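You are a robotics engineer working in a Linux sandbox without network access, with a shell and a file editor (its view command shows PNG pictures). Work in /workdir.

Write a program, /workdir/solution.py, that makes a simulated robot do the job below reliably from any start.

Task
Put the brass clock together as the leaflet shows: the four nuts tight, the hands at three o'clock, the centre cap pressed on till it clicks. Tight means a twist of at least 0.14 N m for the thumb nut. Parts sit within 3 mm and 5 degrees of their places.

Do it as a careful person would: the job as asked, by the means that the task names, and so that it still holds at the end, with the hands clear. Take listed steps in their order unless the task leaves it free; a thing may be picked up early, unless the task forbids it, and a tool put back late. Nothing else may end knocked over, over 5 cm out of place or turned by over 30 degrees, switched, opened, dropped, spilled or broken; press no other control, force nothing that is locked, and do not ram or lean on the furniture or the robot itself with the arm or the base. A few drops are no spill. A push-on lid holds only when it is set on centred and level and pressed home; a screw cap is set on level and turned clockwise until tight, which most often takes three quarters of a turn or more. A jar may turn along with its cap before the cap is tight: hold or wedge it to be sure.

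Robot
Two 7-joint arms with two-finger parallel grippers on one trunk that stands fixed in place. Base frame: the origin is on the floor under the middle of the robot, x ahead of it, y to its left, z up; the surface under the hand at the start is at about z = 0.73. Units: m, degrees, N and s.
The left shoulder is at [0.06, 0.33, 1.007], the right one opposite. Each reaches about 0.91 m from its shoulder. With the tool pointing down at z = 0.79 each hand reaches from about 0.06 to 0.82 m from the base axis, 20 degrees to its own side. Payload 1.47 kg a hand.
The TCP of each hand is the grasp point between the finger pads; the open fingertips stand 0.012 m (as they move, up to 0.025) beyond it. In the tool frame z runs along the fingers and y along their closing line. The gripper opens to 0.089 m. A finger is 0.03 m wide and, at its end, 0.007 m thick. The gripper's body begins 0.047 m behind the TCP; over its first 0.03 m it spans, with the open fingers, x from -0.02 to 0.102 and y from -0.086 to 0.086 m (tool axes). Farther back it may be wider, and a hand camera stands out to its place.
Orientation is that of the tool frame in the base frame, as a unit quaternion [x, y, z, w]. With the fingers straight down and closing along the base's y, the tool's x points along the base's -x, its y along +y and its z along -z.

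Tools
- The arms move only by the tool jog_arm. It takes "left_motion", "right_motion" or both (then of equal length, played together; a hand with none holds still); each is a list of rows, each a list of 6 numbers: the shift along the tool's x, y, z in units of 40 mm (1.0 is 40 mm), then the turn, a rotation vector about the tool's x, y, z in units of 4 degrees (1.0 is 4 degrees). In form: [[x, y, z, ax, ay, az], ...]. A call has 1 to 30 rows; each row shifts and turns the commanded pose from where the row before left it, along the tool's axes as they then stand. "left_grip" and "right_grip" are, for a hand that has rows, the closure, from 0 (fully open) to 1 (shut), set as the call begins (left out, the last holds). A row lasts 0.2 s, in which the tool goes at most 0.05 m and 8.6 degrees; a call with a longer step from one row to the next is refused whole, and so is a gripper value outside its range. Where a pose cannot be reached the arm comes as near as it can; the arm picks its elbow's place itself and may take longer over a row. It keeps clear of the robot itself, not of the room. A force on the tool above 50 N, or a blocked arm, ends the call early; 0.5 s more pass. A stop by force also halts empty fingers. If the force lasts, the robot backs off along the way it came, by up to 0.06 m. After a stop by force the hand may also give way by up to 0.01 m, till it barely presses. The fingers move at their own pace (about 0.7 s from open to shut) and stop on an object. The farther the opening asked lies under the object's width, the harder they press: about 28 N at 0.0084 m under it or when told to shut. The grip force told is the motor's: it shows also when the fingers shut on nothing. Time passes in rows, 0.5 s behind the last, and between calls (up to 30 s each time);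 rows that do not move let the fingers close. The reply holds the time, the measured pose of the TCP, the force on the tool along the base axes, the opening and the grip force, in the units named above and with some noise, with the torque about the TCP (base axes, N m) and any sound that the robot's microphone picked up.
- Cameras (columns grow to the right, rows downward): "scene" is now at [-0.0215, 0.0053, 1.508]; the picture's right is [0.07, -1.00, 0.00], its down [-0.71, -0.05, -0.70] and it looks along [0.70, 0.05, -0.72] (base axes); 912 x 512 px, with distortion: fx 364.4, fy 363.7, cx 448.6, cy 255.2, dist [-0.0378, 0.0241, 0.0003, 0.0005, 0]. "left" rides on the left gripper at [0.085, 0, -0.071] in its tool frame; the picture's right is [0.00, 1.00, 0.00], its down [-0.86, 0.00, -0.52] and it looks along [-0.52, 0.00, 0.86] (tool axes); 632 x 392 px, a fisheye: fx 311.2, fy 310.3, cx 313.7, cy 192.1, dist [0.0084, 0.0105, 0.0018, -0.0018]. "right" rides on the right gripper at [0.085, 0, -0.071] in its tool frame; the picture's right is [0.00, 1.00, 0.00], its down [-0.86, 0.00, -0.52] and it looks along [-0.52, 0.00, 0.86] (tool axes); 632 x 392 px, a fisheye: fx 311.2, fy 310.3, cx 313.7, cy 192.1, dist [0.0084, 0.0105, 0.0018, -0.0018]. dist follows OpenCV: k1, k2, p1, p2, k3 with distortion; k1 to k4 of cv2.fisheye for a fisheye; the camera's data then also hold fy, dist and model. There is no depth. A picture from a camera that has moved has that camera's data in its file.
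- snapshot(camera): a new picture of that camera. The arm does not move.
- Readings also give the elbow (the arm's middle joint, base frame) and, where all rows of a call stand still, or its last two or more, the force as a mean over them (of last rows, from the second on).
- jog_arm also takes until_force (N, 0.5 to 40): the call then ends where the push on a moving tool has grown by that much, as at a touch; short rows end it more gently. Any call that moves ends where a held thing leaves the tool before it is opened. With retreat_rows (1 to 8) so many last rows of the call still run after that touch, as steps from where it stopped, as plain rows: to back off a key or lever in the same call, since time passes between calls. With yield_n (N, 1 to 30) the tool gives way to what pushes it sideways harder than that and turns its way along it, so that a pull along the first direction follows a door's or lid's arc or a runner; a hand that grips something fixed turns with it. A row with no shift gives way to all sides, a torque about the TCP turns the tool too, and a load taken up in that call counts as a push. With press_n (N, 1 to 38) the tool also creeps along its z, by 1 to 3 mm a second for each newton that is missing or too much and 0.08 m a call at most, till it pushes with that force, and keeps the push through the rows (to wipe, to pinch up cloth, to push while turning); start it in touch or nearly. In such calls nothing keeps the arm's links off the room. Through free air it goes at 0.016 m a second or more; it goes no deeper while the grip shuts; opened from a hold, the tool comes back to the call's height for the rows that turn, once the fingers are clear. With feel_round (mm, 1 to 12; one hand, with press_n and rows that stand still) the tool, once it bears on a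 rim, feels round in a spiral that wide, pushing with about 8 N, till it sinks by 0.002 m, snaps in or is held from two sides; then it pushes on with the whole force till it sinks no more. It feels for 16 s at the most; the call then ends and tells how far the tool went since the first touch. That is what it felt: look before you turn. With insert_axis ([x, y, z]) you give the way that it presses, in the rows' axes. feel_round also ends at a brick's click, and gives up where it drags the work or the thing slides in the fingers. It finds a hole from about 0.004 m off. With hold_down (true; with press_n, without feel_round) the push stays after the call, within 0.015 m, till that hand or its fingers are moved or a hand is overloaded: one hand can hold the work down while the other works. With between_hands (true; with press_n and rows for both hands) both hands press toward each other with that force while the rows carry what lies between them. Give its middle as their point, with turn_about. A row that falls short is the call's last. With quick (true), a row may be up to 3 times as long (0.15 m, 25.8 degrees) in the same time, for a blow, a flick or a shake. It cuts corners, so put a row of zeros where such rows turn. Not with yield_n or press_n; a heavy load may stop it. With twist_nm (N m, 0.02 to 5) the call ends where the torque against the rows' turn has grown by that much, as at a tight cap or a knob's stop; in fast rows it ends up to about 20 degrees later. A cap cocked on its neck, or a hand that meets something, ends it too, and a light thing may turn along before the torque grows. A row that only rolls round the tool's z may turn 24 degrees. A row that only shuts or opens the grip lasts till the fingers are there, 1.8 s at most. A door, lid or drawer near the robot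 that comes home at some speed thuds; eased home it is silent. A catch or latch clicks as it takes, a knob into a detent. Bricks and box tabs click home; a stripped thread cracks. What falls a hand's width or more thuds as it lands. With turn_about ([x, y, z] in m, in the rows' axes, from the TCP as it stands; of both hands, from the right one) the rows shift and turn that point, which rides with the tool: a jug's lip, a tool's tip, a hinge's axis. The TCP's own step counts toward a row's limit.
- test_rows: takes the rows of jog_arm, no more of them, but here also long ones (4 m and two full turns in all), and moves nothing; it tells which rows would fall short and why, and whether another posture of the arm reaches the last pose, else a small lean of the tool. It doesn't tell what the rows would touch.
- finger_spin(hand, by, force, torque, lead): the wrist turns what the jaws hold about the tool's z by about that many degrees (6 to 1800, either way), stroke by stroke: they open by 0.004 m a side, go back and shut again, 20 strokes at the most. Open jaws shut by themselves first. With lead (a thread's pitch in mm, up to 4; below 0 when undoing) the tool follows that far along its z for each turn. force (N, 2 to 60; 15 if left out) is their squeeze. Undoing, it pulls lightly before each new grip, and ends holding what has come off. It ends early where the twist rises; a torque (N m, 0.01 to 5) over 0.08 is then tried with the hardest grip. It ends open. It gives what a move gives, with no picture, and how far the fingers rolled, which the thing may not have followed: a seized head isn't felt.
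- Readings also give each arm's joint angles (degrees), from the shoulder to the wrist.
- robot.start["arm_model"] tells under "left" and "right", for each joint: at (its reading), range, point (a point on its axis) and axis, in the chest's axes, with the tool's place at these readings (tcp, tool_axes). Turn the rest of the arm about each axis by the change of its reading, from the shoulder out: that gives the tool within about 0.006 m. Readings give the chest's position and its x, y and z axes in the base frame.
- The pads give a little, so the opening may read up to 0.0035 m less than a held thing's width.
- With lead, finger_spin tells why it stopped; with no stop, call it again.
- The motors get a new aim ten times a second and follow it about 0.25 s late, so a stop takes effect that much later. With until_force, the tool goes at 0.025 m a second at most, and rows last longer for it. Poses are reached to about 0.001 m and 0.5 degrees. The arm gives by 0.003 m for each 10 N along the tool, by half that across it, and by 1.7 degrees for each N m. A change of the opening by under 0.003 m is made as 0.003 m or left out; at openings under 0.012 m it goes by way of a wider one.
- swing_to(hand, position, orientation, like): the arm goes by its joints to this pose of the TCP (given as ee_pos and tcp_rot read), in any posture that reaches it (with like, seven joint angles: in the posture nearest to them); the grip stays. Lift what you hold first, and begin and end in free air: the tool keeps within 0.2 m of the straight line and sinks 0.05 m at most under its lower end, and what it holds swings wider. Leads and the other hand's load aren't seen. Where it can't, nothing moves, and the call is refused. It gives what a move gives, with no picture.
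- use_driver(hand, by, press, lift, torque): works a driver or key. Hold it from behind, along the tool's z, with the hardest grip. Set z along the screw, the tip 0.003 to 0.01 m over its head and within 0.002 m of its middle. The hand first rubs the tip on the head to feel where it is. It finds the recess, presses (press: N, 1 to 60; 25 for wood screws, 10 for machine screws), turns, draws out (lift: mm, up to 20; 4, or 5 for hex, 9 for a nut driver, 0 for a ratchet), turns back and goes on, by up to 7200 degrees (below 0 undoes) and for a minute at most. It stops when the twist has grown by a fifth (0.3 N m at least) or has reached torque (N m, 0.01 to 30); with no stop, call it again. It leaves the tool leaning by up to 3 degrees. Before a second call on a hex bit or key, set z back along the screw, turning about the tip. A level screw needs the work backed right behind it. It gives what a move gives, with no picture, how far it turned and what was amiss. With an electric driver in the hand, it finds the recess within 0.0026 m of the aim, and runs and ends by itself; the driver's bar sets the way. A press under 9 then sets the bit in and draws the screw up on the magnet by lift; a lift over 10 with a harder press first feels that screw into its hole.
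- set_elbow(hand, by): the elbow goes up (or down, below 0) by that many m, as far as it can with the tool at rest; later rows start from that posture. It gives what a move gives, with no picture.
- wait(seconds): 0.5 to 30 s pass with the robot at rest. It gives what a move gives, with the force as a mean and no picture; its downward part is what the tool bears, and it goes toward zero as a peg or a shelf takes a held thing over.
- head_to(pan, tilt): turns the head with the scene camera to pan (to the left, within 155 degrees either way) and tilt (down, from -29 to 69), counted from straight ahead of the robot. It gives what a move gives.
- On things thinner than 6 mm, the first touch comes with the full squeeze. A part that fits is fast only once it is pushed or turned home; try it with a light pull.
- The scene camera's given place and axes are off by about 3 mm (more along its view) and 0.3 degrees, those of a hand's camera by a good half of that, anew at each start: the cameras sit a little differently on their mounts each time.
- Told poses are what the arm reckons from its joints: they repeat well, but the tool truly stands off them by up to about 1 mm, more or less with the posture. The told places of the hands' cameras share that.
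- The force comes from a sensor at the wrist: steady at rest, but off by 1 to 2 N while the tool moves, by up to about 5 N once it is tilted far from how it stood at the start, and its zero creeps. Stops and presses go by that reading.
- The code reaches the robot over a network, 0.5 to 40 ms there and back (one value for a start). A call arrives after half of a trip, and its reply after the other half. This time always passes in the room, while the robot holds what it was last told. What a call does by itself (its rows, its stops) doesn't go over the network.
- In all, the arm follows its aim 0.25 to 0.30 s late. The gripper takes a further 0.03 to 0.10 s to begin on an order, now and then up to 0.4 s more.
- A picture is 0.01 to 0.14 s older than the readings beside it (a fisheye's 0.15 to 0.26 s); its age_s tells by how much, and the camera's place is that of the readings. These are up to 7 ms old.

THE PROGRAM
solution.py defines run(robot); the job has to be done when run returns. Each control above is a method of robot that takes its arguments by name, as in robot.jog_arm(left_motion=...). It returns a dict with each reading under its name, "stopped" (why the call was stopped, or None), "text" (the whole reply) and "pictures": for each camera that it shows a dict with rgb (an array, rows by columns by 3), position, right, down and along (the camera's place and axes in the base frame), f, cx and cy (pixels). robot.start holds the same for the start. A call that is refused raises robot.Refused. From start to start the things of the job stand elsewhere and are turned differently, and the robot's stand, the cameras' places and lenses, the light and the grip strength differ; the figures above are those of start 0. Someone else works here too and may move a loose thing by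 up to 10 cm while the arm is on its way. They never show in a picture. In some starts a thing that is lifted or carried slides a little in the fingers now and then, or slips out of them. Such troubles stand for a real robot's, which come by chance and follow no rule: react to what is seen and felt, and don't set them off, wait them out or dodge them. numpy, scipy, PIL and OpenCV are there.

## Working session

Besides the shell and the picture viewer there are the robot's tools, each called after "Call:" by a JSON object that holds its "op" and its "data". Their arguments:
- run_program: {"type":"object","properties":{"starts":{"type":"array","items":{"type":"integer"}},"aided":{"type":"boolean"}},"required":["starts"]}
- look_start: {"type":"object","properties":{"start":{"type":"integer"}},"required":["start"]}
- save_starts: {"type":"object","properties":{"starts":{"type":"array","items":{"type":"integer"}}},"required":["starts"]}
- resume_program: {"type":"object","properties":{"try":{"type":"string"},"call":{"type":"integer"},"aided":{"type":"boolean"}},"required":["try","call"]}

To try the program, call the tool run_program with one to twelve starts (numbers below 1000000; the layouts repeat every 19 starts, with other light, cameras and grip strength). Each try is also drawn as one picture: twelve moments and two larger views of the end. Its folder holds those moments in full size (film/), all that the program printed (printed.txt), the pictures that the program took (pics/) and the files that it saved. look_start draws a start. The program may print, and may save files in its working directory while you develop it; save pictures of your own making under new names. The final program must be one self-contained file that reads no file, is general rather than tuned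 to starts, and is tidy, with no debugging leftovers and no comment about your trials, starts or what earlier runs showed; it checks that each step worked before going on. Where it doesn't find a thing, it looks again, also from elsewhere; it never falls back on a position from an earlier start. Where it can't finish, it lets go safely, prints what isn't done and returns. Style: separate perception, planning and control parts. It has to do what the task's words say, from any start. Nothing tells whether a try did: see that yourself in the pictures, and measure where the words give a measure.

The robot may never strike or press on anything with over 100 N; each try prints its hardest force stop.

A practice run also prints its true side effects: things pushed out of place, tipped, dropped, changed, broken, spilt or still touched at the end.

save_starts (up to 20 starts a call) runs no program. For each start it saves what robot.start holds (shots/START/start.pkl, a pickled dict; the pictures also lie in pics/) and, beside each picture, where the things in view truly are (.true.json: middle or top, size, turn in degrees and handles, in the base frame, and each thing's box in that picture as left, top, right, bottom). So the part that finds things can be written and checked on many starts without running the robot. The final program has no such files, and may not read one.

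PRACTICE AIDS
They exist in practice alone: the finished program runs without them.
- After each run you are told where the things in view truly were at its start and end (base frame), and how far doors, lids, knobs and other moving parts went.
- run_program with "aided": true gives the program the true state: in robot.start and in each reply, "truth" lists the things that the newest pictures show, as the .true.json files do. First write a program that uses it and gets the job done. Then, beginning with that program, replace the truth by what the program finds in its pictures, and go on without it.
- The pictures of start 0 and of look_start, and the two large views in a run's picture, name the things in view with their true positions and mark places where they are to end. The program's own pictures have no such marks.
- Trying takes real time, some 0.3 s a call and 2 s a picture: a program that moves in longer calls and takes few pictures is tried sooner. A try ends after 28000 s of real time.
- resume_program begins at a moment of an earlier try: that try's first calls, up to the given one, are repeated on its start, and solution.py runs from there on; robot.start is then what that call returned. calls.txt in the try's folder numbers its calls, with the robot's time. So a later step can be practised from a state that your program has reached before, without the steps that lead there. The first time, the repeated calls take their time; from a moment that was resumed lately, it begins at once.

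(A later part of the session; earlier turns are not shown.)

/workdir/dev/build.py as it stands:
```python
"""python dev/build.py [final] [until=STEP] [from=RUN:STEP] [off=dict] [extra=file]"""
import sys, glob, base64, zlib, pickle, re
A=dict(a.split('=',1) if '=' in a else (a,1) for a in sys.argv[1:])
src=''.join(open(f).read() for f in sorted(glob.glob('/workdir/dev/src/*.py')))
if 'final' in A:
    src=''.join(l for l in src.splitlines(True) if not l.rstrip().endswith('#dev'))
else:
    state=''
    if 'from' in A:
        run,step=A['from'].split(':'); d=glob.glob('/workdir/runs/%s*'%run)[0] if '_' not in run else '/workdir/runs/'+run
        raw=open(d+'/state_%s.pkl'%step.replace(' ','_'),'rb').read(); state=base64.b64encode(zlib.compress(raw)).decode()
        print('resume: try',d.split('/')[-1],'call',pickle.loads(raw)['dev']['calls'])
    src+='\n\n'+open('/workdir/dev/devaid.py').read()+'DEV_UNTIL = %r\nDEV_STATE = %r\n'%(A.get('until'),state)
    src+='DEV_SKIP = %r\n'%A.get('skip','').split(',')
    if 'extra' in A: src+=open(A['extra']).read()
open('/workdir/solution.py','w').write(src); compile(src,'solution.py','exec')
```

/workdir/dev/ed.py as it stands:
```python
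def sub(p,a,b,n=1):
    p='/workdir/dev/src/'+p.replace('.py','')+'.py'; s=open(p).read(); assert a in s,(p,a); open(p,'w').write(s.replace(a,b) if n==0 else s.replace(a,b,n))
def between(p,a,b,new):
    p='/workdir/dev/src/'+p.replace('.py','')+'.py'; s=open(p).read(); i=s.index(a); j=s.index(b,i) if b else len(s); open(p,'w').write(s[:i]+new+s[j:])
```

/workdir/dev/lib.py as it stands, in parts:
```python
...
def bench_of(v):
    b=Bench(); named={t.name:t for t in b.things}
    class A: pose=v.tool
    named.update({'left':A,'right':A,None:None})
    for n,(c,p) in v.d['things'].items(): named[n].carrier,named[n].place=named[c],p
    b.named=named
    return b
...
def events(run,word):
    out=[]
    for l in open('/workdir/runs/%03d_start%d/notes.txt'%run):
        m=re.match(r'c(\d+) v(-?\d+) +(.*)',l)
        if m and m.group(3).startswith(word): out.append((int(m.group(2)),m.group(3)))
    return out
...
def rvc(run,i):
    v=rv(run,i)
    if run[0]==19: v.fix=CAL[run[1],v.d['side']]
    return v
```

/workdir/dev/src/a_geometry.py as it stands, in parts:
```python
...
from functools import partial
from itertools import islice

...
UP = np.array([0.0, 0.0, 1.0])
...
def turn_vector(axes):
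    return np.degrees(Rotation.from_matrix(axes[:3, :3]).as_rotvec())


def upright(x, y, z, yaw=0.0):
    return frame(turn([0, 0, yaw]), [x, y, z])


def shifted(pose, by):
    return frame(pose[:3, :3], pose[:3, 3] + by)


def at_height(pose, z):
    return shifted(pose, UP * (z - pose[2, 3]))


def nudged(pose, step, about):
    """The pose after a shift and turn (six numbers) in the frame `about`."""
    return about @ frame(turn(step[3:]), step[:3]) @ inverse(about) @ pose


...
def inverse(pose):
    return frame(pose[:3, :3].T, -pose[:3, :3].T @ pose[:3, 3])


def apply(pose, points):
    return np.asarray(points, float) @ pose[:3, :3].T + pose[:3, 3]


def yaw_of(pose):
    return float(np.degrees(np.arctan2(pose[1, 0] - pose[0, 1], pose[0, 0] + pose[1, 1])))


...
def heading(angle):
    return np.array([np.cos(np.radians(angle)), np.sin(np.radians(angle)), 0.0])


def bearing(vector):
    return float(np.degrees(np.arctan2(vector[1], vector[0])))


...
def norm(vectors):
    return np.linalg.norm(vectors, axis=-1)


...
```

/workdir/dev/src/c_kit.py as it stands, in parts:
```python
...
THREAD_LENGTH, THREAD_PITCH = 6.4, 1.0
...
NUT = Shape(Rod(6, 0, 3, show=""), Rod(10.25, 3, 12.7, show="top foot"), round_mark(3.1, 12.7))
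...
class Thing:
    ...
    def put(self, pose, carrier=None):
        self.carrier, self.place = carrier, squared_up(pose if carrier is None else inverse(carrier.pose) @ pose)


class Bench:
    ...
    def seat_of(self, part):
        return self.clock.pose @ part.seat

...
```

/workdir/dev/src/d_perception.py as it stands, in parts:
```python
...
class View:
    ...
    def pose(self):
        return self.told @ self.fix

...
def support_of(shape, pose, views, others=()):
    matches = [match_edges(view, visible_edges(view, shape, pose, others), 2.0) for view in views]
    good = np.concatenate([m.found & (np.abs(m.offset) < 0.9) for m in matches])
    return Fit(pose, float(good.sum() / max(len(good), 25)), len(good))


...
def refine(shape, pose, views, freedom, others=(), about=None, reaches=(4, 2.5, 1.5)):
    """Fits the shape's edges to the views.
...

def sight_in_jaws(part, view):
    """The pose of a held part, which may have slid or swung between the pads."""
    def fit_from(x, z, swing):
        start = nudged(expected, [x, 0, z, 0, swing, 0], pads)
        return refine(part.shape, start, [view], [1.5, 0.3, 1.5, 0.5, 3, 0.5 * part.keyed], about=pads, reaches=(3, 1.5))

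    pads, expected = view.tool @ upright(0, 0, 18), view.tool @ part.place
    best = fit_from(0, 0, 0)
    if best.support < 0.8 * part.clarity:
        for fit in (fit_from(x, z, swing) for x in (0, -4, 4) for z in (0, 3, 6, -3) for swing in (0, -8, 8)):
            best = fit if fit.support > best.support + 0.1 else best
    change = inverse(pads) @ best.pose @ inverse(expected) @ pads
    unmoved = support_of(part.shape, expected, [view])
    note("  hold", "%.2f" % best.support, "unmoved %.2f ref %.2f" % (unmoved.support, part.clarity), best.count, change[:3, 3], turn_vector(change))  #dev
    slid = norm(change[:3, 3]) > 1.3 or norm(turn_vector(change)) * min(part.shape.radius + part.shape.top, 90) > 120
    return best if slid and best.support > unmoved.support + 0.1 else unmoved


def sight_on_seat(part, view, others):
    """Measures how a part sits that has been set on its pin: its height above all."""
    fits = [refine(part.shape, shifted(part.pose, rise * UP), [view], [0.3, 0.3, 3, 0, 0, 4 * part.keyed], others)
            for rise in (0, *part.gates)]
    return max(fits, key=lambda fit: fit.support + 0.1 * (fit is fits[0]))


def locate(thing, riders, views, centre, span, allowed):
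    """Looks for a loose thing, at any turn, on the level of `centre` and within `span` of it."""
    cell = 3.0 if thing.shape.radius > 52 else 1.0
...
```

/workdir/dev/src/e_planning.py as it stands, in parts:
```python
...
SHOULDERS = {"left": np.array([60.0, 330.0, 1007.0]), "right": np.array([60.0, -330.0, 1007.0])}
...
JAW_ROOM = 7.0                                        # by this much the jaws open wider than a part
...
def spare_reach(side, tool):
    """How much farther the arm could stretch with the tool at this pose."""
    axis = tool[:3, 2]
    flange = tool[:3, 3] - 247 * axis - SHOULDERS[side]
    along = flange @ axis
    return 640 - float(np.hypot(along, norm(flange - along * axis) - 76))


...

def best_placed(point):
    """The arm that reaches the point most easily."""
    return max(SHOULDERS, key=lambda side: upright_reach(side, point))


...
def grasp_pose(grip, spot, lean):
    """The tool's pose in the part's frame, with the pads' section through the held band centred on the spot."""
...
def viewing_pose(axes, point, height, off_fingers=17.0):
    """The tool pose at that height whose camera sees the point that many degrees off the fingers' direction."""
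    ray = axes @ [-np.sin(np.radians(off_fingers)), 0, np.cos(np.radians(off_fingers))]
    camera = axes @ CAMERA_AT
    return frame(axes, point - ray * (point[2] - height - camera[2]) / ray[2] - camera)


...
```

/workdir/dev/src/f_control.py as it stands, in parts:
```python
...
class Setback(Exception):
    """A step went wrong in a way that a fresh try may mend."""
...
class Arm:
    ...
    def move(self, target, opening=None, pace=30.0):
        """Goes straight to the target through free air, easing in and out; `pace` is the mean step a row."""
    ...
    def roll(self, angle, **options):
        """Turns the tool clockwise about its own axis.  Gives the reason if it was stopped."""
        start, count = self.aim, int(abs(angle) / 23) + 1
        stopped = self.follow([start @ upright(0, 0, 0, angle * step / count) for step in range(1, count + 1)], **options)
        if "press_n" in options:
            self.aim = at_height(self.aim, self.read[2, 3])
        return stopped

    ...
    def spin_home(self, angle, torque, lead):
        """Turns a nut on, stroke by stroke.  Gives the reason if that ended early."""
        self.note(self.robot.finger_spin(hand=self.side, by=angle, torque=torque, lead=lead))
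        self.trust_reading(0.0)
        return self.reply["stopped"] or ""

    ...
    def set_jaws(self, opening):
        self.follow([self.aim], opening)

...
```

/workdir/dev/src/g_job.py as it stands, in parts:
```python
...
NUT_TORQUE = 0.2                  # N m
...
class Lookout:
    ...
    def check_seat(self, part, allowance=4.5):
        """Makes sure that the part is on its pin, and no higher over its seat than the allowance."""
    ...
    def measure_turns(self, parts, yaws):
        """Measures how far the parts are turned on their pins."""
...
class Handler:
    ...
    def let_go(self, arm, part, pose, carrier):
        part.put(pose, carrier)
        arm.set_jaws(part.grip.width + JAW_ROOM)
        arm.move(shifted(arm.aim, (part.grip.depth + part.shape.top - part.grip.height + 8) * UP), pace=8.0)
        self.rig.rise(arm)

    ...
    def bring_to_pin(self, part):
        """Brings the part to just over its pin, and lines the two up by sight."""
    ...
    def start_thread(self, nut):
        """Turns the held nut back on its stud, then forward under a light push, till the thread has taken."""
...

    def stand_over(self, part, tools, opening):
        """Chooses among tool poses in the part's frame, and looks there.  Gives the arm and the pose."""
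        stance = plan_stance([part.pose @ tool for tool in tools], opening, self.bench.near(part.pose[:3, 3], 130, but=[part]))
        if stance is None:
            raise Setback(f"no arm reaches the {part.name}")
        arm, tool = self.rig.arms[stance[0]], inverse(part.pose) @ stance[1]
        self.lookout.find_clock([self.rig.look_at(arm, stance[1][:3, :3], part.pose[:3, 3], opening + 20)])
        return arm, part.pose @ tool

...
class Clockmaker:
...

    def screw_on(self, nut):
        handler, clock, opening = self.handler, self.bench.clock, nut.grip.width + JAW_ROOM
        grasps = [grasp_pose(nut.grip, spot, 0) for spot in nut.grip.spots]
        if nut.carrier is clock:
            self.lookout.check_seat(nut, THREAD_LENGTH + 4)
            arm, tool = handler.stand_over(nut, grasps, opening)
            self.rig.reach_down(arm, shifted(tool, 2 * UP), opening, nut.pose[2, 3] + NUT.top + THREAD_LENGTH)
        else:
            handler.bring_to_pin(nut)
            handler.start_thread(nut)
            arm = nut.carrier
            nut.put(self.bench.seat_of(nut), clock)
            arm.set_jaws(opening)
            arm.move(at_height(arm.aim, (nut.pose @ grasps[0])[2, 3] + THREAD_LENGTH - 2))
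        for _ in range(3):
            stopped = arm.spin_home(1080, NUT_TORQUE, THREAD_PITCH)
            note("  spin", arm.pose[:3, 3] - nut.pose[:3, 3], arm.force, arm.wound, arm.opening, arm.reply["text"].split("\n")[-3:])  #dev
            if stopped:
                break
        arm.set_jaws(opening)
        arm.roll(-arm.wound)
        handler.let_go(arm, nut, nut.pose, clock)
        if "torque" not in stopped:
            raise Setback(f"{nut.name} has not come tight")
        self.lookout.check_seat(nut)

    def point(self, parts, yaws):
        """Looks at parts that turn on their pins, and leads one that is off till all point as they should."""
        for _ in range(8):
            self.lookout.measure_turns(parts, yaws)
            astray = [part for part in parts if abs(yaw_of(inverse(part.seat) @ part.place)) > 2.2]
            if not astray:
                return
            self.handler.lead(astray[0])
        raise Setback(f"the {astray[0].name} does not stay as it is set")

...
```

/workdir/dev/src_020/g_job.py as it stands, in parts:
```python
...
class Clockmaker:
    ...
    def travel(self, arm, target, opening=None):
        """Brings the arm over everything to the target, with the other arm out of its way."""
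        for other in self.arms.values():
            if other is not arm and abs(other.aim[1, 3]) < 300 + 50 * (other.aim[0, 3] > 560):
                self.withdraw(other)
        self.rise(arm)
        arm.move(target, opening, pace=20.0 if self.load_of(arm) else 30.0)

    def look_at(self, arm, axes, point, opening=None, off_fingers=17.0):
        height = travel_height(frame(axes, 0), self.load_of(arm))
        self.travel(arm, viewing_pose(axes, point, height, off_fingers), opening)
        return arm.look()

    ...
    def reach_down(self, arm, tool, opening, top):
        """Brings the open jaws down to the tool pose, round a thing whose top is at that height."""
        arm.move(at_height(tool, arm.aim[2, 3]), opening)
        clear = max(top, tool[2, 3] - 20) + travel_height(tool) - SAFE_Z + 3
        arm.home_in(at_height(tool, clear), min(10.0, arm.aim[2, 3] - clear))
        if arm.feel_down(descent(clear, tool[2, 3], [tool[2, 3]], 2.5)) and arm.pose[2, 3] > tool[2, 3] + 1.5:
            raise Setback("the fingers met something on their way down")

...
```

```bash
cd /workdir; cp -r dev/src dev/src_021; cat > /tmp/e1.py <<'E'
exec(open('/workdir/dev/ed.py').read())
s=open('dev/src/d_perception.py').read()
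a=s.index('def sight_in_jaws'); b=s.index('def sight_on_seat')
s=s[:a]+'''def sight_in_jaws(part, view):
    """The pose of a held part, which may have slid down, swung between the pads or turned on its own axis."""
    def fit_from(aside, sunk, swing, twist=0):
        start = nudged(expected @ upright(0, 0, 0, twist), [aside, 0, -sunk, 0, swing, 0], pads)
        return refine(part.shape, start, [view], [1, 0.3, 2, 0.5, 3, part.keyed], about=pads, reaches=(3, 1.5))

    def change_of(fit):
        return inverse(pads) @ fit.pose @ inverse(expected) @ pads

    def merit(fit):
        change = change_of(fit)
        return fit.support - abs(change[0, 3]) / 40 - abs(change[2, 3]) / 200 - norm(turn_vector(change) / [150, 150, 500])

    pads, expected = upright(*apply(view.tool, [0, 0, 18]), bearing(view.tool[:3, 0])), view.tool @ part.place
    fits = [fit_from(0, 0, 0)]
    if fits[0].support < 0.85 * part.clarity:
        fits += [fit_from(*start) for start in product((0, -4, 4), range(-3, 16, 3), (0, -8, 8))]
        if part.handle is not None:
            fits += [fit_from(0, sunk, 0, twist) for sunk in (0, 3) for twist in range(-40, 41, 5)]
    best, unmoved = max(fits, key=merit), support_of(part.shape, expected, [view])
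    change = change_of(best)
    note("  hold", "%.2f" % best.support, "unmoved %.2f ref %.2f" % (unmoved.support, part.clarity), best.count, change[:3, 3], turn_vector(change))  #dev
    slid = norm(change[:3, 3]) > 1.3 or norm(turn_vector(change)) * min(part.shape.radius + part.shape.top, 90) > 120
    return best if slid and best.support > unmoved.support + 0.1 else unmoved


'''+s[b:]
open('dev/src/d_perception.py','w').write(s)
sub('a_geometry','from itertools import islice','from itertools import islice, product')
sub('e_planning','''def best_placed(point):''','''def within_reach(side, tool):
    """The pose, drawn toward that arm's shoulder as far as the arm needs."""
    inward = -heading(bearing(tool[:3, 3] - SHOULDERS[side]))
    return next((pose for pose in (shifted(tool, step * inward) for step in range(0, 150, 3)) if spare_reach(side, pose) > 0), tool)


def best_placed(point):''')
sub('f_control','''        self.travel(arm, viewing_pose(axes, point, height, off_fingers), opening)''','''        self.travel(arm, within_reach(arm.side, viewing_pose(axes, point, height, off_fingers)), opening)''')
sub('g_job','''        for _ in range(8):
            self.lookout.measure_turns(parts, yaws)
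            astray = [part for part in parts if abs(yaw_of(inverse(part.seat) @ part.place)) > 2.2]''','''        for allowance in np.linspace(1.7, 3.1, 8):
            self.lookout.measure_turns(parts, yaws)
            astray = [part for part in parts if abs(yaw_of(inverse(part.seat) @ part.place)) > allowance]''')
s=open('dev/src/g_job.py').read()
a=s.index('    def screw_on'); b=s.index('    def point(')
s=s[:a]+'''    def screw_on(self, nut):
        handler, clock, opening = self.handler, self.bench.clock, nut.grip.width + JAW_ROOM
        grasps = [grasp_pose(nut.grip, spot, 0) for spot in nut.grip.spots]
        height = (self.bench.seat_of(nut) @ grasps[0])[2, 3]
        if nut.carrier is clock:
            self.lookout.check_seat(nut, THREAD_LENGTH + 4)
            arm, tool = handler.stand_over(nut, grasps, opening)
            self.rig.reach_down(arm, shifted(tool, 3 * UP), opening, nut.pose[2, 3] + NUT.top + THREAD_LENGTH)
        else:
            handler.bring_to_pin(nut)
            handler.start_thread(nut)
            arm = nut.carrier
            nut.put(self.bench.seat_of(nut), clock)
            arm.set_jaws(opening)
            arm.move(at_height(arm.aim, height + THREAD_LENGTH - 1.5))
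        tight = handler.run_down(arm, height, opening)
        arm.set_jaws(opening)
        arm.roll(-arm.wound)
        handler.let_go(arm, nut, nut.pose, clock)
        if not tight:
            raise Setback(f"{nut.name} has not come tight")
        self.lookout.check_seat(nut)

'''+s[b:]
s=s.replace('''    def stand_over(self''','''    def run_down(self, arm, height, opening):
        """Spins the nut between the jaws home.  Tells whether it then bears the torque, with the fingers clear of the plate."""
        for _ in range(3):
            stopped = arm.spin_home(1080, NUT_TORQUE, THREAD_PITCH)
            note("  spin", arm.pose[2, 3] - height, arm.force, arm.wound, arm.opening, arm.reply["text"].split("\\n")[-3:])  #dev
            if stopped:
                break
        arm.set_jaws(opening)
        arm.move(at_height(arm.aim, height))
        stopped = arm.spin_home(90, NUT_TORQUE, THREAD_PITCH)
        note("  proof", arm.pose[2, 3] - height, arm.force, arm.wound, arm.opening, arm.reply["text"].split("\\n")[-3:])  #dev
        return "torque" in stopped

    def stand_over(self''')
open('dev/src/g_job.py','w').write(s)
E
python /tmp/e1.py; cat > /tmp/t4.py <<'E'
exec(open('/workdir/dev/lib.py').read())
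def note(*a): print('    ',*[x.round(2) if isinstance(x,np.ndarray) else x for x in a])
import time
for run,i,cl in (((21,14),46,.88),((21,14),87,.95),((21,14),88,.95),((21,14),111,.92),((21,14),112,.92),((21,14),113,.92),((19,4),101,.9),((19,5),176,.9),((19,12),30,.9),((19,4),35,.9),((20,10),39,.8),((20,10),42,.8),((19,4),81,.8),((20,11),27,.8),((21,0),95,.99),((21,0),111,.99),((21,14),129,.99)):
    v=rvc(run,i); b=bench_of(v)
    part=[t for t in b.things if not isinstance(t.carrier,Thing) and t.carrier is not None][0]; part.clarity=cl
    t=time.time(); print(run,i,part.name); f=sight_in_jaws(part,v); print('      %.1fs'%(time.time()-t))
E
python /tmp/t4.py
```

```text
(21, 14) 46 pillar 1
       hold 0.95 unmoved 0.20 ref 0.88 62 [ -0.02   0.04 -11.72] [ 0.01  0.04 -0.  ]
      0.7s
(21, 14) 87 nut 3
       hold 0.90 unmoved 0.08 ref 0.95 67 [-0.33 -0.02 -3.22] [ 0.1   0.39 -0.  ]
      0.0s
(21, 14) 88 nut 3
       hold 0.96 unmoved 0.16 ref 0.95 67 [-0.45 -0.01 -3.16] [ 0.05  1.35 -0.  ]
      0.0s
(21, 14) 111 hour hand
       hold 0.90 unmoved 0.15 ref 0.92 70 [-0.01 -0.36  0.93] [ 0.47  2.28 24.83]
      1.2s
(21, 14) 112 hour hand
       hold 0.84 unmoved 0.29 ref 0.92 70 [-0.23 -0.35  0.75] [ 0.43  1.99 24.76]
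      1.2s
(21, 14) 113 hour hand
       hold 0.80 unmoved 0.39 ref 0.92 70 [-0.32 -0.36  0.56] [ 0.49  2.12 24.73]
      1.2s
(19, 4) 101 hour hand
       hold 0.99 unmoved 0.17 ref 0.90 67 [ 0.13 -0.13  1.61] [ -0.52   2.36 -24.47]
      1.4s
(19, 5) 176 hour hand
       hold 0.64 unmoved 0.26 ref 0.90 77 [-0.56 -0.54  2.96] [ 0.05 -2.68  0.21]
      1.2s
(19, 12) 30 large wheel
       hold 0.75 unmoved 0.32 ref 0.90 100 [-0.17 -0.02 -4.93] [-0.04 -0.2   0.  ]
      1.1s
(19, 4) 35 medium wheel
       hold 0.78 unmoved 0.39 ref 0.90 86 [-1.51  0.47 -5.23] [ 0.32  0.06 -0.  ]
      1.0s
(20, 10) 39 dial
       hold 0.57 unmoved 0.27 ref 0.80 267 [-0.44  0.26 -2.44] [-1.51  1.3   0.62]
      1.9s
(20, 10) 42 dial
       hold 0.40 unmoved 0.17 ref 0.80 253 [  0.22   0.09 -14.54] [-0.28  0.69 -0.16]
      1.8s
(19, 4) 81 dial
       hold 0.18 unmoved 0.15 ref 0.80 258 [-0.09  0.03 -0.98] [-0.17  1.32 -0.26]
      1.9s
(20, 11) 27 dial
       hold 0.17 unmoved 0.11 ref 0.80 255 [ 0.14  0.1  -2.29] [ 0.01 -0.43 -0.48]
      1.9s
(21, 0) 95 hour wheel
       hold 1.00 unmoved 0.66 ref 0.99 37 [-3.32 -0.11 -3.17] [ 0.   -1.48  0.  ]
      0.7s
(21, 0) 111 cap
       hold 0.79 unmoved 0.70 ref 0.99 33 [-0.38 -0.04 -0.02] [-0.01 -3.26 -0.  ]
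      0.6s
(21, 14) 129 cap
       hold 0.82 unmoved 0.59 ref 0.99 33 [0.07 0.   0.55] [-0.02 -4.87  0.  ]
      0.6s
```

```bash
cd /workdir; cat > /tmp/e2.py <<'E'
exec(open('/workdir/dev/ed.py').read())
sub('d_perception','''        return refine(part.shape, start, [view], [1, 0.3, 2, 0.5, 3, part.keyed], about=pads, reaches=(3, 1.5))''','''        return refine(part.shape, start, [view], [1.5 if wide else 0.3, 0.3, 2, 0.5, 3, part.keyed], about=pads, reaches=(3, 1.5))''')
sub('d_perception','''    fits = [fit_from(0, 0, 0)]
''','''    wide = part.shape.radius > 52
    fits = [fit_from(0, 0, 0)]
''')
sub('d_perception','''product((0, -4, 4), range(-3, 16, 3), (0, -8, 8))]''','''product((0, -4, 4) if wide else (0,), range(-3, 16, 3), (0, -8, 8))]''')
E
python /tmp/e2.py; cat > /tmp/t5.py <<'E'
exec(open('/workdir/dev/lib.py').read())
import sys
LAST=[None]
def note(*a): LAST[0]=' '.join(str(x.round(2) if isinstance(x,np.ndarray) else x) for x in a)
dirs=sorted(glob.glob('runs/019*')+glob.glob('runs/02*'))[int(sys.argv[1])::2]
n=0
for d in dirs:
    run=(int(d[5:8]),int(d.split('start')[1]))
    for i,txt in events(run,'hold'):
        try: v=rvc(run,i)
        except Exception: continue
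        b=bench_of(v)
        held=[t for t in b.things if not isinstance(t.carrier,Thing) and t.carrier is not None]
        if not held: continue
        part=held[0]; part.clarity=2; n+=1
        f=sight_in_jaws(part,v)
        if not np.allclose(f.pose,v.tool@part.place): print(run,i,part.name,LAST[0])
print(n)
E
python /tmp/t5.py 0 > /tmp/o0 & python /tmp/t5.py 1 > /tmp/o1; wait; cat /tmp/o0 /tmp/o1
```

```text
(19, 1) 39 anchor   hold 0.98 unmoved 0.51 ref 2.00 90 [0.09 0.08 0.25] [ 0.16 -0.27  2.12]
(19, 1) 40 anchor   hold 0.95 unmoved 0.42 ref 2.00 88 [ 0.03  0.07 -0.41] [-0.73 -3.24  1.92]
(19, 1) 41 anchor   hold 0.98 unmoved 0.51 ref 2.00 86 [ 0.11  0.06 -0.25] [-0.28 -1.38  0.9 ]
(19, 1) 42 anchor   hold 0.94 unmoved 0.39 ref 2.00 86 [ 0.08  0.09 -0.3 ] [-0.49 -3.06  1.23]
(19, 1) 43 anchor   hold 0.94 unmoved 0.38 ref 2.00 85 [ 0.06  0.16 -0.14] [-0.46 -2.32  1.22]
(19, 1) 44 anchor   hold 0.98 unmoved 0.39 ref 2.00 85 [ 0.12  0.13 -0.15] [-0.16 -2.38  0.49]
(19, 1) 81 pillar 3   hold 0.32 unmoved 0.22 ref 2.00 62 [ 0.01  0.01 -9.84] [ 0.01  0.1  -0.  ]
(19, 1) 90 pillar 4   hold 0.37 unmoved 0.26 ref 2.00 57 [ -0.68   0.17 -11.65] [ 0.05  3.07 -0.  ]
(19, 1) 94 front plate   hold 0.77 unmoved 0.25 ref 2.00 327 [ 0.26 -1.77 -0.02] [-0.25 -0.14 -0.02]
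(19, 1) 95 front plate   hold 0.79 unmoved 0.26 ref 2.00 327 [ 0.27 -1.76 -0.06] [-0.32 -0.09 -0.04]
(19, 1) 99 nut 2   hold 0.76 unmoved 0.24 ref 2.00 68 [-0.03 -1.57 -0.73] [0.01 1.55 0.  ]
(19, 1) 100 nut 2   hold 0.85 unmoved 0.24 ref 2.00 68 [-0.06 -1.64 -0.8 ] [-0.02  1.86  0.  ]
(19, 1) 105 nut 3   hold 0.66 unmoved 0.18 ref 2.00 67 [-0.09 -1.36 -0.69] [0.07 1.91 0.  ]
(19, 1) 106 nut 3   hold 0.61 unmoved 0.21 ref 2.00 66 [-0.03 -1.27 -0.66] [0.07 1.64 0.  ]
(19, 1) 115 dial   hold 0.80 unmoved 0.26 ref 2.00 287 [ 0.24 -1.41  0.12] [-0.29 -0.38  0.17]
(19, 1) 125 hour hand   hold 0.39 unmoved 0.23 ref 2.00 75 [ 0.    0.24 -3.25] [0.11 0.52 0.53]
(19, 1) 130 minute hand   hold 0.55 unmoved 0.40 ref 2.00 102 [ -0.15   0.03 -11.21] [ 0.02  0.75 -0.6 ]
(19, 1) 131 minute hand   hold 0.61 unmoved 0.45 ref 2.00 101 [ 0.01  0.24 -3.07] [ 0.11 -0.08 -0.22]
(19, 1) 137 cap   hold 0.43 unmoved 0.26 ref 2.00 35 [-0.03 -0.07 -2.11] [-0.02  8.03 -0.  ]
(19, 11) 15 anchor   hold 0.89 unmoved 0.45 ref 2.00 76 [ 0.22  0.01 -0.03] [ 0.15 -1.55  1.22]
(19, 11) 16 anchor   hold 0.97 unmoved 0.44 ref 2.00 76 [ 0.24 -0.02 -0.39] [ 0.08 -2.94  0.82]
(19, 11) 17 anchor   hold 0.93 unmoved 0.44 ref 2.00 75 [ 0.22 -0.04 -0.33] [ 0.02 -2.51  0.83]
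(19, 11) 18 anchor   hold 0.95 unmoved 0.44 ref 2.00 76 [ 0.16 -0.06 -0.42] [-0.03 -2.82  0.83]
(19, 11) 19 anchor   hold 0.92 unmoved 0.47 ref 2.00 76 [ 0.16 -0.07 -0.33] [ 0.01 -2.38  0.77]
(19, 2) 21 anchor   hold 0.82 unmoved 0.49 ref 2.00 76 [ 0.17 -0.03 -0.24] [ 0.1  -1.86  0.86]
(19, 2) 22 anchor   hold 0.97 unmoved 0.48 ref 2.00 76 [ 0.24  0.04 -0.27] [ 0.02 -3.04  0.5 ]
(19, 2) 23 anchor   hold 0.95 unmoved 0.48 ref 2.00 75 [ 0.21  0.03 -0.1 ] [ 0.04 -2.36  0.44]
(19, 2) 24 anchor   hold 0.96 unmoved 0.48 ref 2.00 74 [ 0.22  0.01 -0.13] [-0.07 -2.46  0.54]
(19, 2) 25 anchor   hold 0.92 unmoved 0.53 ref 2.00 76 [ 0.24 -0.05  0.06] [ 0.13 -2.06  0.56]
(19, 2) 26 anchor   hold 0.92 unmoved 0.52 ref 2.00 74 [0.24 0.01 0.07] [ 0.08 -1.93  0.56]
(19, 2) 27 anchor   hold 0.91 unmoved 0.56 ref 2.00 74 [0.19 0.   0.03] [ 0.07 -1.53  0.47]
(19, 2) 28 anchor   hold 0.93 unmoved 0.50 ref 2.00 74 [ 0.23  0.04 -0.32] [ 0.   -3.13  0.37]
(19, 2) 29 anchor   hold 0.92 unmoved 0.47 ref 2.00 73 [ 0.22 -0.05 -0.14] [ 0.04 -2.67  0.49]
(19, 2) 30 anchor   hold 0.90 unmoved 0.51 ref 2.00 73 [ 0.22 -0.01 -0.21] [-0.01 -2.5   0.48]
(19, 4) 15 anchor   hold 0.94 unmoved 0.41 ref 2.00 102 [-0.09  0.5  -0.56] [-0.04  0.33  3.1 ]
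(19, 4) 16 anchor   hold 0.99 unmoved 0.43 ref 2.00 102 [-0.13  0.5  -0.6 ] [0.03 0.36 3.01]
(19, 4) 35 medium wheel   hold 0.76 unmoved 0.39 ref 2.00 87 [-0.21  0.47 -3.66] [0.14 0.33 0.  ]
(19, 4) 101 hour hand   hold 0.99 unmoved 0.17 ref 2.00 67 [-0.06 -0.13  1.37] [ -0.56   2.64 -24.55]
(19, 4) 102 hour hand   hold 0.90 unmoved 0.35 ref 2.00 67 [-0.18 -0.16  1.38] [ -0.56   2.07 -24.61]
(19, 6) 15 anchor   hold 0.96 unmoved 0.56 ref 2.00 83 [ 0.14 -0.06 -0.32] [ 0.4  -1.18  1.91]
(19, 6) 16 anchor   hold 0.94 unmoved 0.65 ref 2.00 83 [ 0.15 -0.05 -0.32] [ 0.35 -1.23  1.99]
(19, 6) 17 anchor   hold 0.97 unmoved 0.55 ref 2.00 80 [ 0.11 -0.16 -0.62] [ 0.21 -2.65  1.28]
(19, 6) 18 anchor   hold 0.99 unmoved 0.55 ref 2.00 80 [ 0.16 -0.15 -0.62] [ 0.17 -2.44  1.2 ]
(19, 6) 19 anchor   hold 0.95 unmoved 0.55 ref 2.00 78 [ 0.2  -0.13 -0.33] [ 0.25 -1.5   1.26]
(19, 6) 20 anchor   hold 0.97 unmoved 0.55 ref 2.00 78 [ 0.24 -0.12 -0.65] [ 0.11 -3.1   0.88]
(19, 6) 21 anchor   hold 0.99 unmoved 0.58 ref 2.00 78 [ 0.24 -0.11 -0.55] [ 0.12 -2.36  0.87]
(19, 6) 22 anchor   hold 0.97 unmoved 0.57 ref 2.00 78 [ 0.21 -0.13 -0.6 ] [ 0.08 -2.41  0.82]
(19, 6) 23 anchor   hold 0.97 unmoved 0.51 ref 2.00 77 [ 0.24 -0.14 -0.45] [ 0.13 -1.75  0.81]
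(19, 6) 24 anchor   hold 0.99 unmoved 0.51 ref 2.00 77 [ 0.26 -0.13 -0.42] [ 0.07 -1.88  0.78]
(19, 6) 58 pillar 2   hold 0.44 unmoved 0.22 ref 2.00 55 [0.01 0.01 4.1 ] [ 0.13  0.44 -0.  ]
(19, 6) 60 pillar 2   hold 0.42 unmoved 0.10 ref 2.00 52 [-0.09  0.07  2.61] [ 0.09 -9.8  -0.01]
(19, 8) 231 dial   hold 0.86 unmoved 0.19 ref 2.00 288 [-0.12  0.    4.22] [ 1.7  -0.13  0.25]
(19, 8) 236 dial   hold 0.34 unmoved 0.17 ref 2.00 288 [0.02 0.03 0.71] [ 0.08 -8.15  0.77]
(20, 10) 77 front plate   hold 0.81 unmoved 0.55 ref 2.00 331 [-0.25  0.2  -0.02] [-1.51 -1.56 -0.16]
(20, 10) 83 dial   hold 0.52 unmoved 0.25 ref 2.00 295 [0.28 0.35 2.74] [-1.08 -1.46  0.2 ]
225
(19, 10) 15 anchor   hold 0.96 unmoved 0.57 ref 2.00 84 [-0.01 -0.06  0.26] [0.06 0.3  2.35]
(19, 10) 16 anchor   hold 0.94 unmoved 0.45 ref 2.00 84 [ 0.02 -0.06 -0.32] [-0.31 -2.84  1.83]
(19, 10) 17 anchor   hold 0.98 unmoved 0.47 ref 2.00 83 [ 0.09 -0.04 -0.16] [ 0.06 -2.26  1.27]
(19, 10) 18 anchor   hold 0.94 unmoved 0.47 ref 2.00 82 [ 0.02 -0.06 -0.13] [-0.14 -1.96  2.06]
(19, 10) 95 hour hand   hold 0.88 unmoved 0.78 ref 2.00 77 [0.04 0.14 0.57] [ 0.07 -4.4   0.19]
(19, 10) 105 cap   hold 0.83 unmoved 0.63 ref 2.00 35 [-0.    0.09  0.38] [ 0.04 -6.74 -0.  ]
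(19, 12) 15 anchor   hold 0.96 unmoved 0.54 ref 2.00 82 [ 0.12 -0.16  0.22] [-0.05 -0.21  2.63]
(19, 12) 16 anchor   hold 0.96 unmoved 0.54 ref 2.00 82 [ 0.13 -0.13  0.23] [ 0.   -0.18  2.54]
(19, 12) 30 large wheel   hold 0.77 unmoved 0.32 ref 2.00 100 [-0.05 -0.02 -4.82] [-0.05 -0.19  0.  ]
(19, 12) 110 minute hand   hold 0.73 unmoved 0.49 ref 2.00 103 [-0.07 -0.1   1.38] [-0.04 -0.45 -0.15]
(19, 12) 111 minute hand   hold 0.72 unmoved 0.50 ref 2.00 103 [ 0.04 -0.05  1.56] [ 0.03 -0.22 -0.27]
(19, 3) 16 anchor   hold 0.95 unmoved 0.51 ref 2.00 87 [ 0.18 -0.   -0.46] [-0.01 -3.3   0.73]
(19, 3) 17 anchor   hold 0.95 unmoved 0.51 ref 2.00 85 [ 0.17  0.02 -0.2 ] [-0.09 -2.37  0.99]
(19, 3) 18 anchor   hold 0.98 unmoved 0.46 ref 2.00 86 [ 0.08 -0.02 -0.32] [-0.08 -2.53  0.99]
(19, 3) 47 pillar 2   hold 0.96 unmoved 0.17 ref 2.00 55 [ 0.16  0.1  -1.86] [0.08 0.31 0.01]
(19, 3) 77 nut 3   hold 0.97 unmoved 0.08 ref 2.00 64 [ 0.05 -0.01 -2.79] [0.06 0.77 0.  ]
(19, 5) 120 pillar 1   hold 0.54 unmoved 0.11 ref 2.00 56 [ 0.23 -0.71  4.1 ] [ 0.38 -3.41 -0.03]
(19, 5) 121 pillar 1   hold 0.46 unmoved 0.12 ref 2.00 57 [ 0.22 -0.63  4.13] [ 0.4  -3.35 -0.03]
(19, 5) 125 pillar 2   hold 0.60 unmoved 0.08 ref 2.00 60 [-0.03 -0.65  3.25] [ 0.31 -0.64 -0.  ]
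(19, 5) 126 pillar 2   hold 0.72 unmoved 0.11 ref 2.00 60 [-0.05 -0.72  3.17] [ 0.29 -0.79 -0.  ]
(19, 5) 130 pillar 3   hold 0.48 unmoved 0.12 ref 2.00 58 [ 0.02 -0.42  3.72] [ 0.26  0.92 -0.  ]
(19, 5) 131 pillar 3   hold 0.59 unmoved 0.13 ref 2.00 59 [-0.03 -0.66  3.3 ] [ 0.27 -0.36 -0.  ]
(19, 5) 135 pillar 4   hold 0.52 unmoved 0.12 ref 2.00 58 [-0.03 -0.5   2.31] [ 0.31 -0.86  0.  ]
(19, 5) 136 pillar 4   hold 0.60 unmoved 0.16 ref 2.00 58 [-0.02 -0.54  2.38] [ 0.22 -0.6   0.  ]
(19, 5) 140 front plate   hold 0.82 unmoved 0.16 ref 2.00 321 [-2.13 -1.11  0.86] [-0.05 -0.05 -0.12]
(19, 5) 141 front plate   hold 0.86 unmoved 0.16 ref 2.00 321 [-2.1  -1.11  0.73] [-0.17  0.08 -0.14]
(19, 5) 156 nut 3   hold 0.91 unmoved 0.13 ref 2.00 69 [-0.52 -1.02  2.76] [ 0.2  -0.07  0.01]
(19, 5) 157 nut 3   hold 0.78 unmoved 0.17 ref 2.00 69 [-0.09 -1.02  3.17] [ 0.14 -0.98  0.  ]
(19, 5) 161 nut 4   hold 0.77 unmoved 0.15 ref 2.00 64 [ 0.4  -0.88  3.59] [ 0.18 -1.38 -0.01]
(19, 5) 162 nut 4   hold 0.78 unmoved 0.10 ref 2.00 64 [-0.02 -0.95  3.22] [ 0.19 -0.27  0.  ]
(19, 5) 166 dial   hold 0.89 unmoved 0.18 ref 2.00 280 [-1.76 -1.17  1.19] [-0.13 -0.27 -0.2 ]
(19, 5) 167 dial   hold 0.86 unmoved 0.19 ref 2.00 280 [-1.76 -1.18  1.19] [-0.08 -0.2  -0.21]
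(19, 5) 175 hour hand   hold 0.99 unmoved 0.29 ref 2.00 78 [-0.67 -0.95  2.77] [-0.12 -1.51 -0.22]
(19, 5) 176 hour hand   hold 0.65 unmoved 0.26 ref 2.00 77 [-0.18 -0.54  3.37] [ 0.05 -2.74  0.17]
(19, 5) 180 minute hand   hold 0.43 unmoved 0.16 ref 2.00 101 [ 0.06  0.38 -7.2 ] [0.21 7.73 0.5 ]
(19, 5) 181 minute hand   hold 0.43 unmoved 0.21 ref 2.00 102 [ 0.14 -0.   -2.56] [0.04 0.25 4.98]
(19, 5) 248 cap   hold 0.34 unmoved 0.14 ref 2.00 35 [ 0.02 -0.03  2.78] [-0.02  0.23 -0.  ]
(19, 5) 249 cap   hold 0.46 unmoved 0.17 ref 2.00 35 [-0.01 -0.05  2.79] [0.01 7.95 0.  ]
(19, 7) 15 anchor   hold 0.95 unmoved 0.49 ref 2.00 82 [-0.14  0.09 -0.19] [-0.08  0.8   3.27]
(19, 7) 16 anchor   hold 0.95 unmoved 0.48 ref 2.00 83 [-0.15  0.08 -0.24] [-0.16  0.8   3.21]
(19, 7) 85 dial   hold 0.63 unmoved 0.35 ref 2.00 261 [ 1.51 -0.02  3.79] [-0.22  8.29 -0.44]
(19, 7) 86 dial   hold 0.64 unmoved 0.38 ref 2.00 261 [1.52 0.   3.88] [-0.2   8.37 -0.41]
(19, 9) 15 anchor   hold 0.91 unmoved 0.57 ref 2.00 80 [ 0.15 -0.08 -0.01] [ 0.33 -1.12  1.22]
(19, 9) 16 anchor   hold 0.96 unmoved 0.43 ref 2.00 80 [ 0.18 -0.13 -0.43] [ 0.1  -3.05  0.74]
(19, 9) 17 anchor   hold 0.95 unmoved 0.44 ref 2.00 78 [ 0.16 -0.15 -0.35] [ 0.18 -2.51  0.66]
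(19, 9) 18 anchor   hold 0.92 unmoved 0.44 ref 2.00 77 [ 0.19 -0.16 -0.33] [ 0.09 -2.38  0.92]
(19, 9) 27 barrel   hold 0.85 unmoved 0.55 ref 2.00 116 [ 0.07 -0.03  1.57] [-0.05  0.23  0.  ]
(19, 9) 28 barrel   hold 0.84 unmoved 0.63 ref 2.00 116 [-0.44 -0.12  0.33] [0.08 1.82 0.01]
(20, 11) 69 front plate   hold 0.79 unmoved 0.69 ref 2.00 328 [ 0.28 -0.02  0.05] [ 0.36  1.35 -0.02]
(21, 0) 42 pillar 1   hold 0.92 unmoved 0.62 ref 2.00 51 [-0.05  0.19  0.77] [ 0.47  2.3  -0.  ]
(21, 14) 42 medium wheel   hold 0.86 unmoved 0.72 ref 2.00 71 [-0.04 -0.04 -0.15] [0.05 2.17 0.  ]
(21, 14) 46 pillar 1   hold 0.95 unmoved 0.20 ref 2.00 62 [ -0.     0.04 -11.71] [ 0.02  0.04 -0.  ]
(21, 14) 47 pillar 1   hold 0.98 unmoved 0.37 ref 2.00 62 [-0.15  0.04 -5.58] [0.2  9.18 0.01]
(21, 14) 87 nut 3   hold 0.90 unmoved 0.08 ref 2.00 67 [-0.41 -0.02 -3.29] [ 0.09 -0.43 -0.01]
(21, 14) 88 nut 3   hold 0.94 unmoved 0.16 ref 2.00 67 [-0.46 -0.03 -3.06] [ 0.08  0.14 -0.01]
(21, 14) 111 hour hand   hold 0.90 unmoved 0.15 ref 2.00 70 [ 0.07 -0.36  1.03] [ 0.46  2.22 24.82]
(21, 14) 112 hour hand   hold 0.86 unmoved 0.29 ref 2.00 70 [ 0.04 -0.35  1.04] [ 0.37  1.68 24.67]
(21, 14) 113 hour hand   hold 0.80 unmoved 0.39 ref 2.00 70 [ 0.04 -0.39  0.98] [ 0.32  1.41 24.62]
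317
```

```bash
cd /workdir; python dev/build.py; python dev/lint.py | tail -5
```

```text
unknown attrs ['b64decode', 'close', 'decompress', 'finger_spin', 'format_exc', 'jog_arm', 'snapshot', 'swing_to', 'wait', 'write']
unused ['DevStop', '_', '__getattr__', '_time', 'run']
lines 1979 long 30
```

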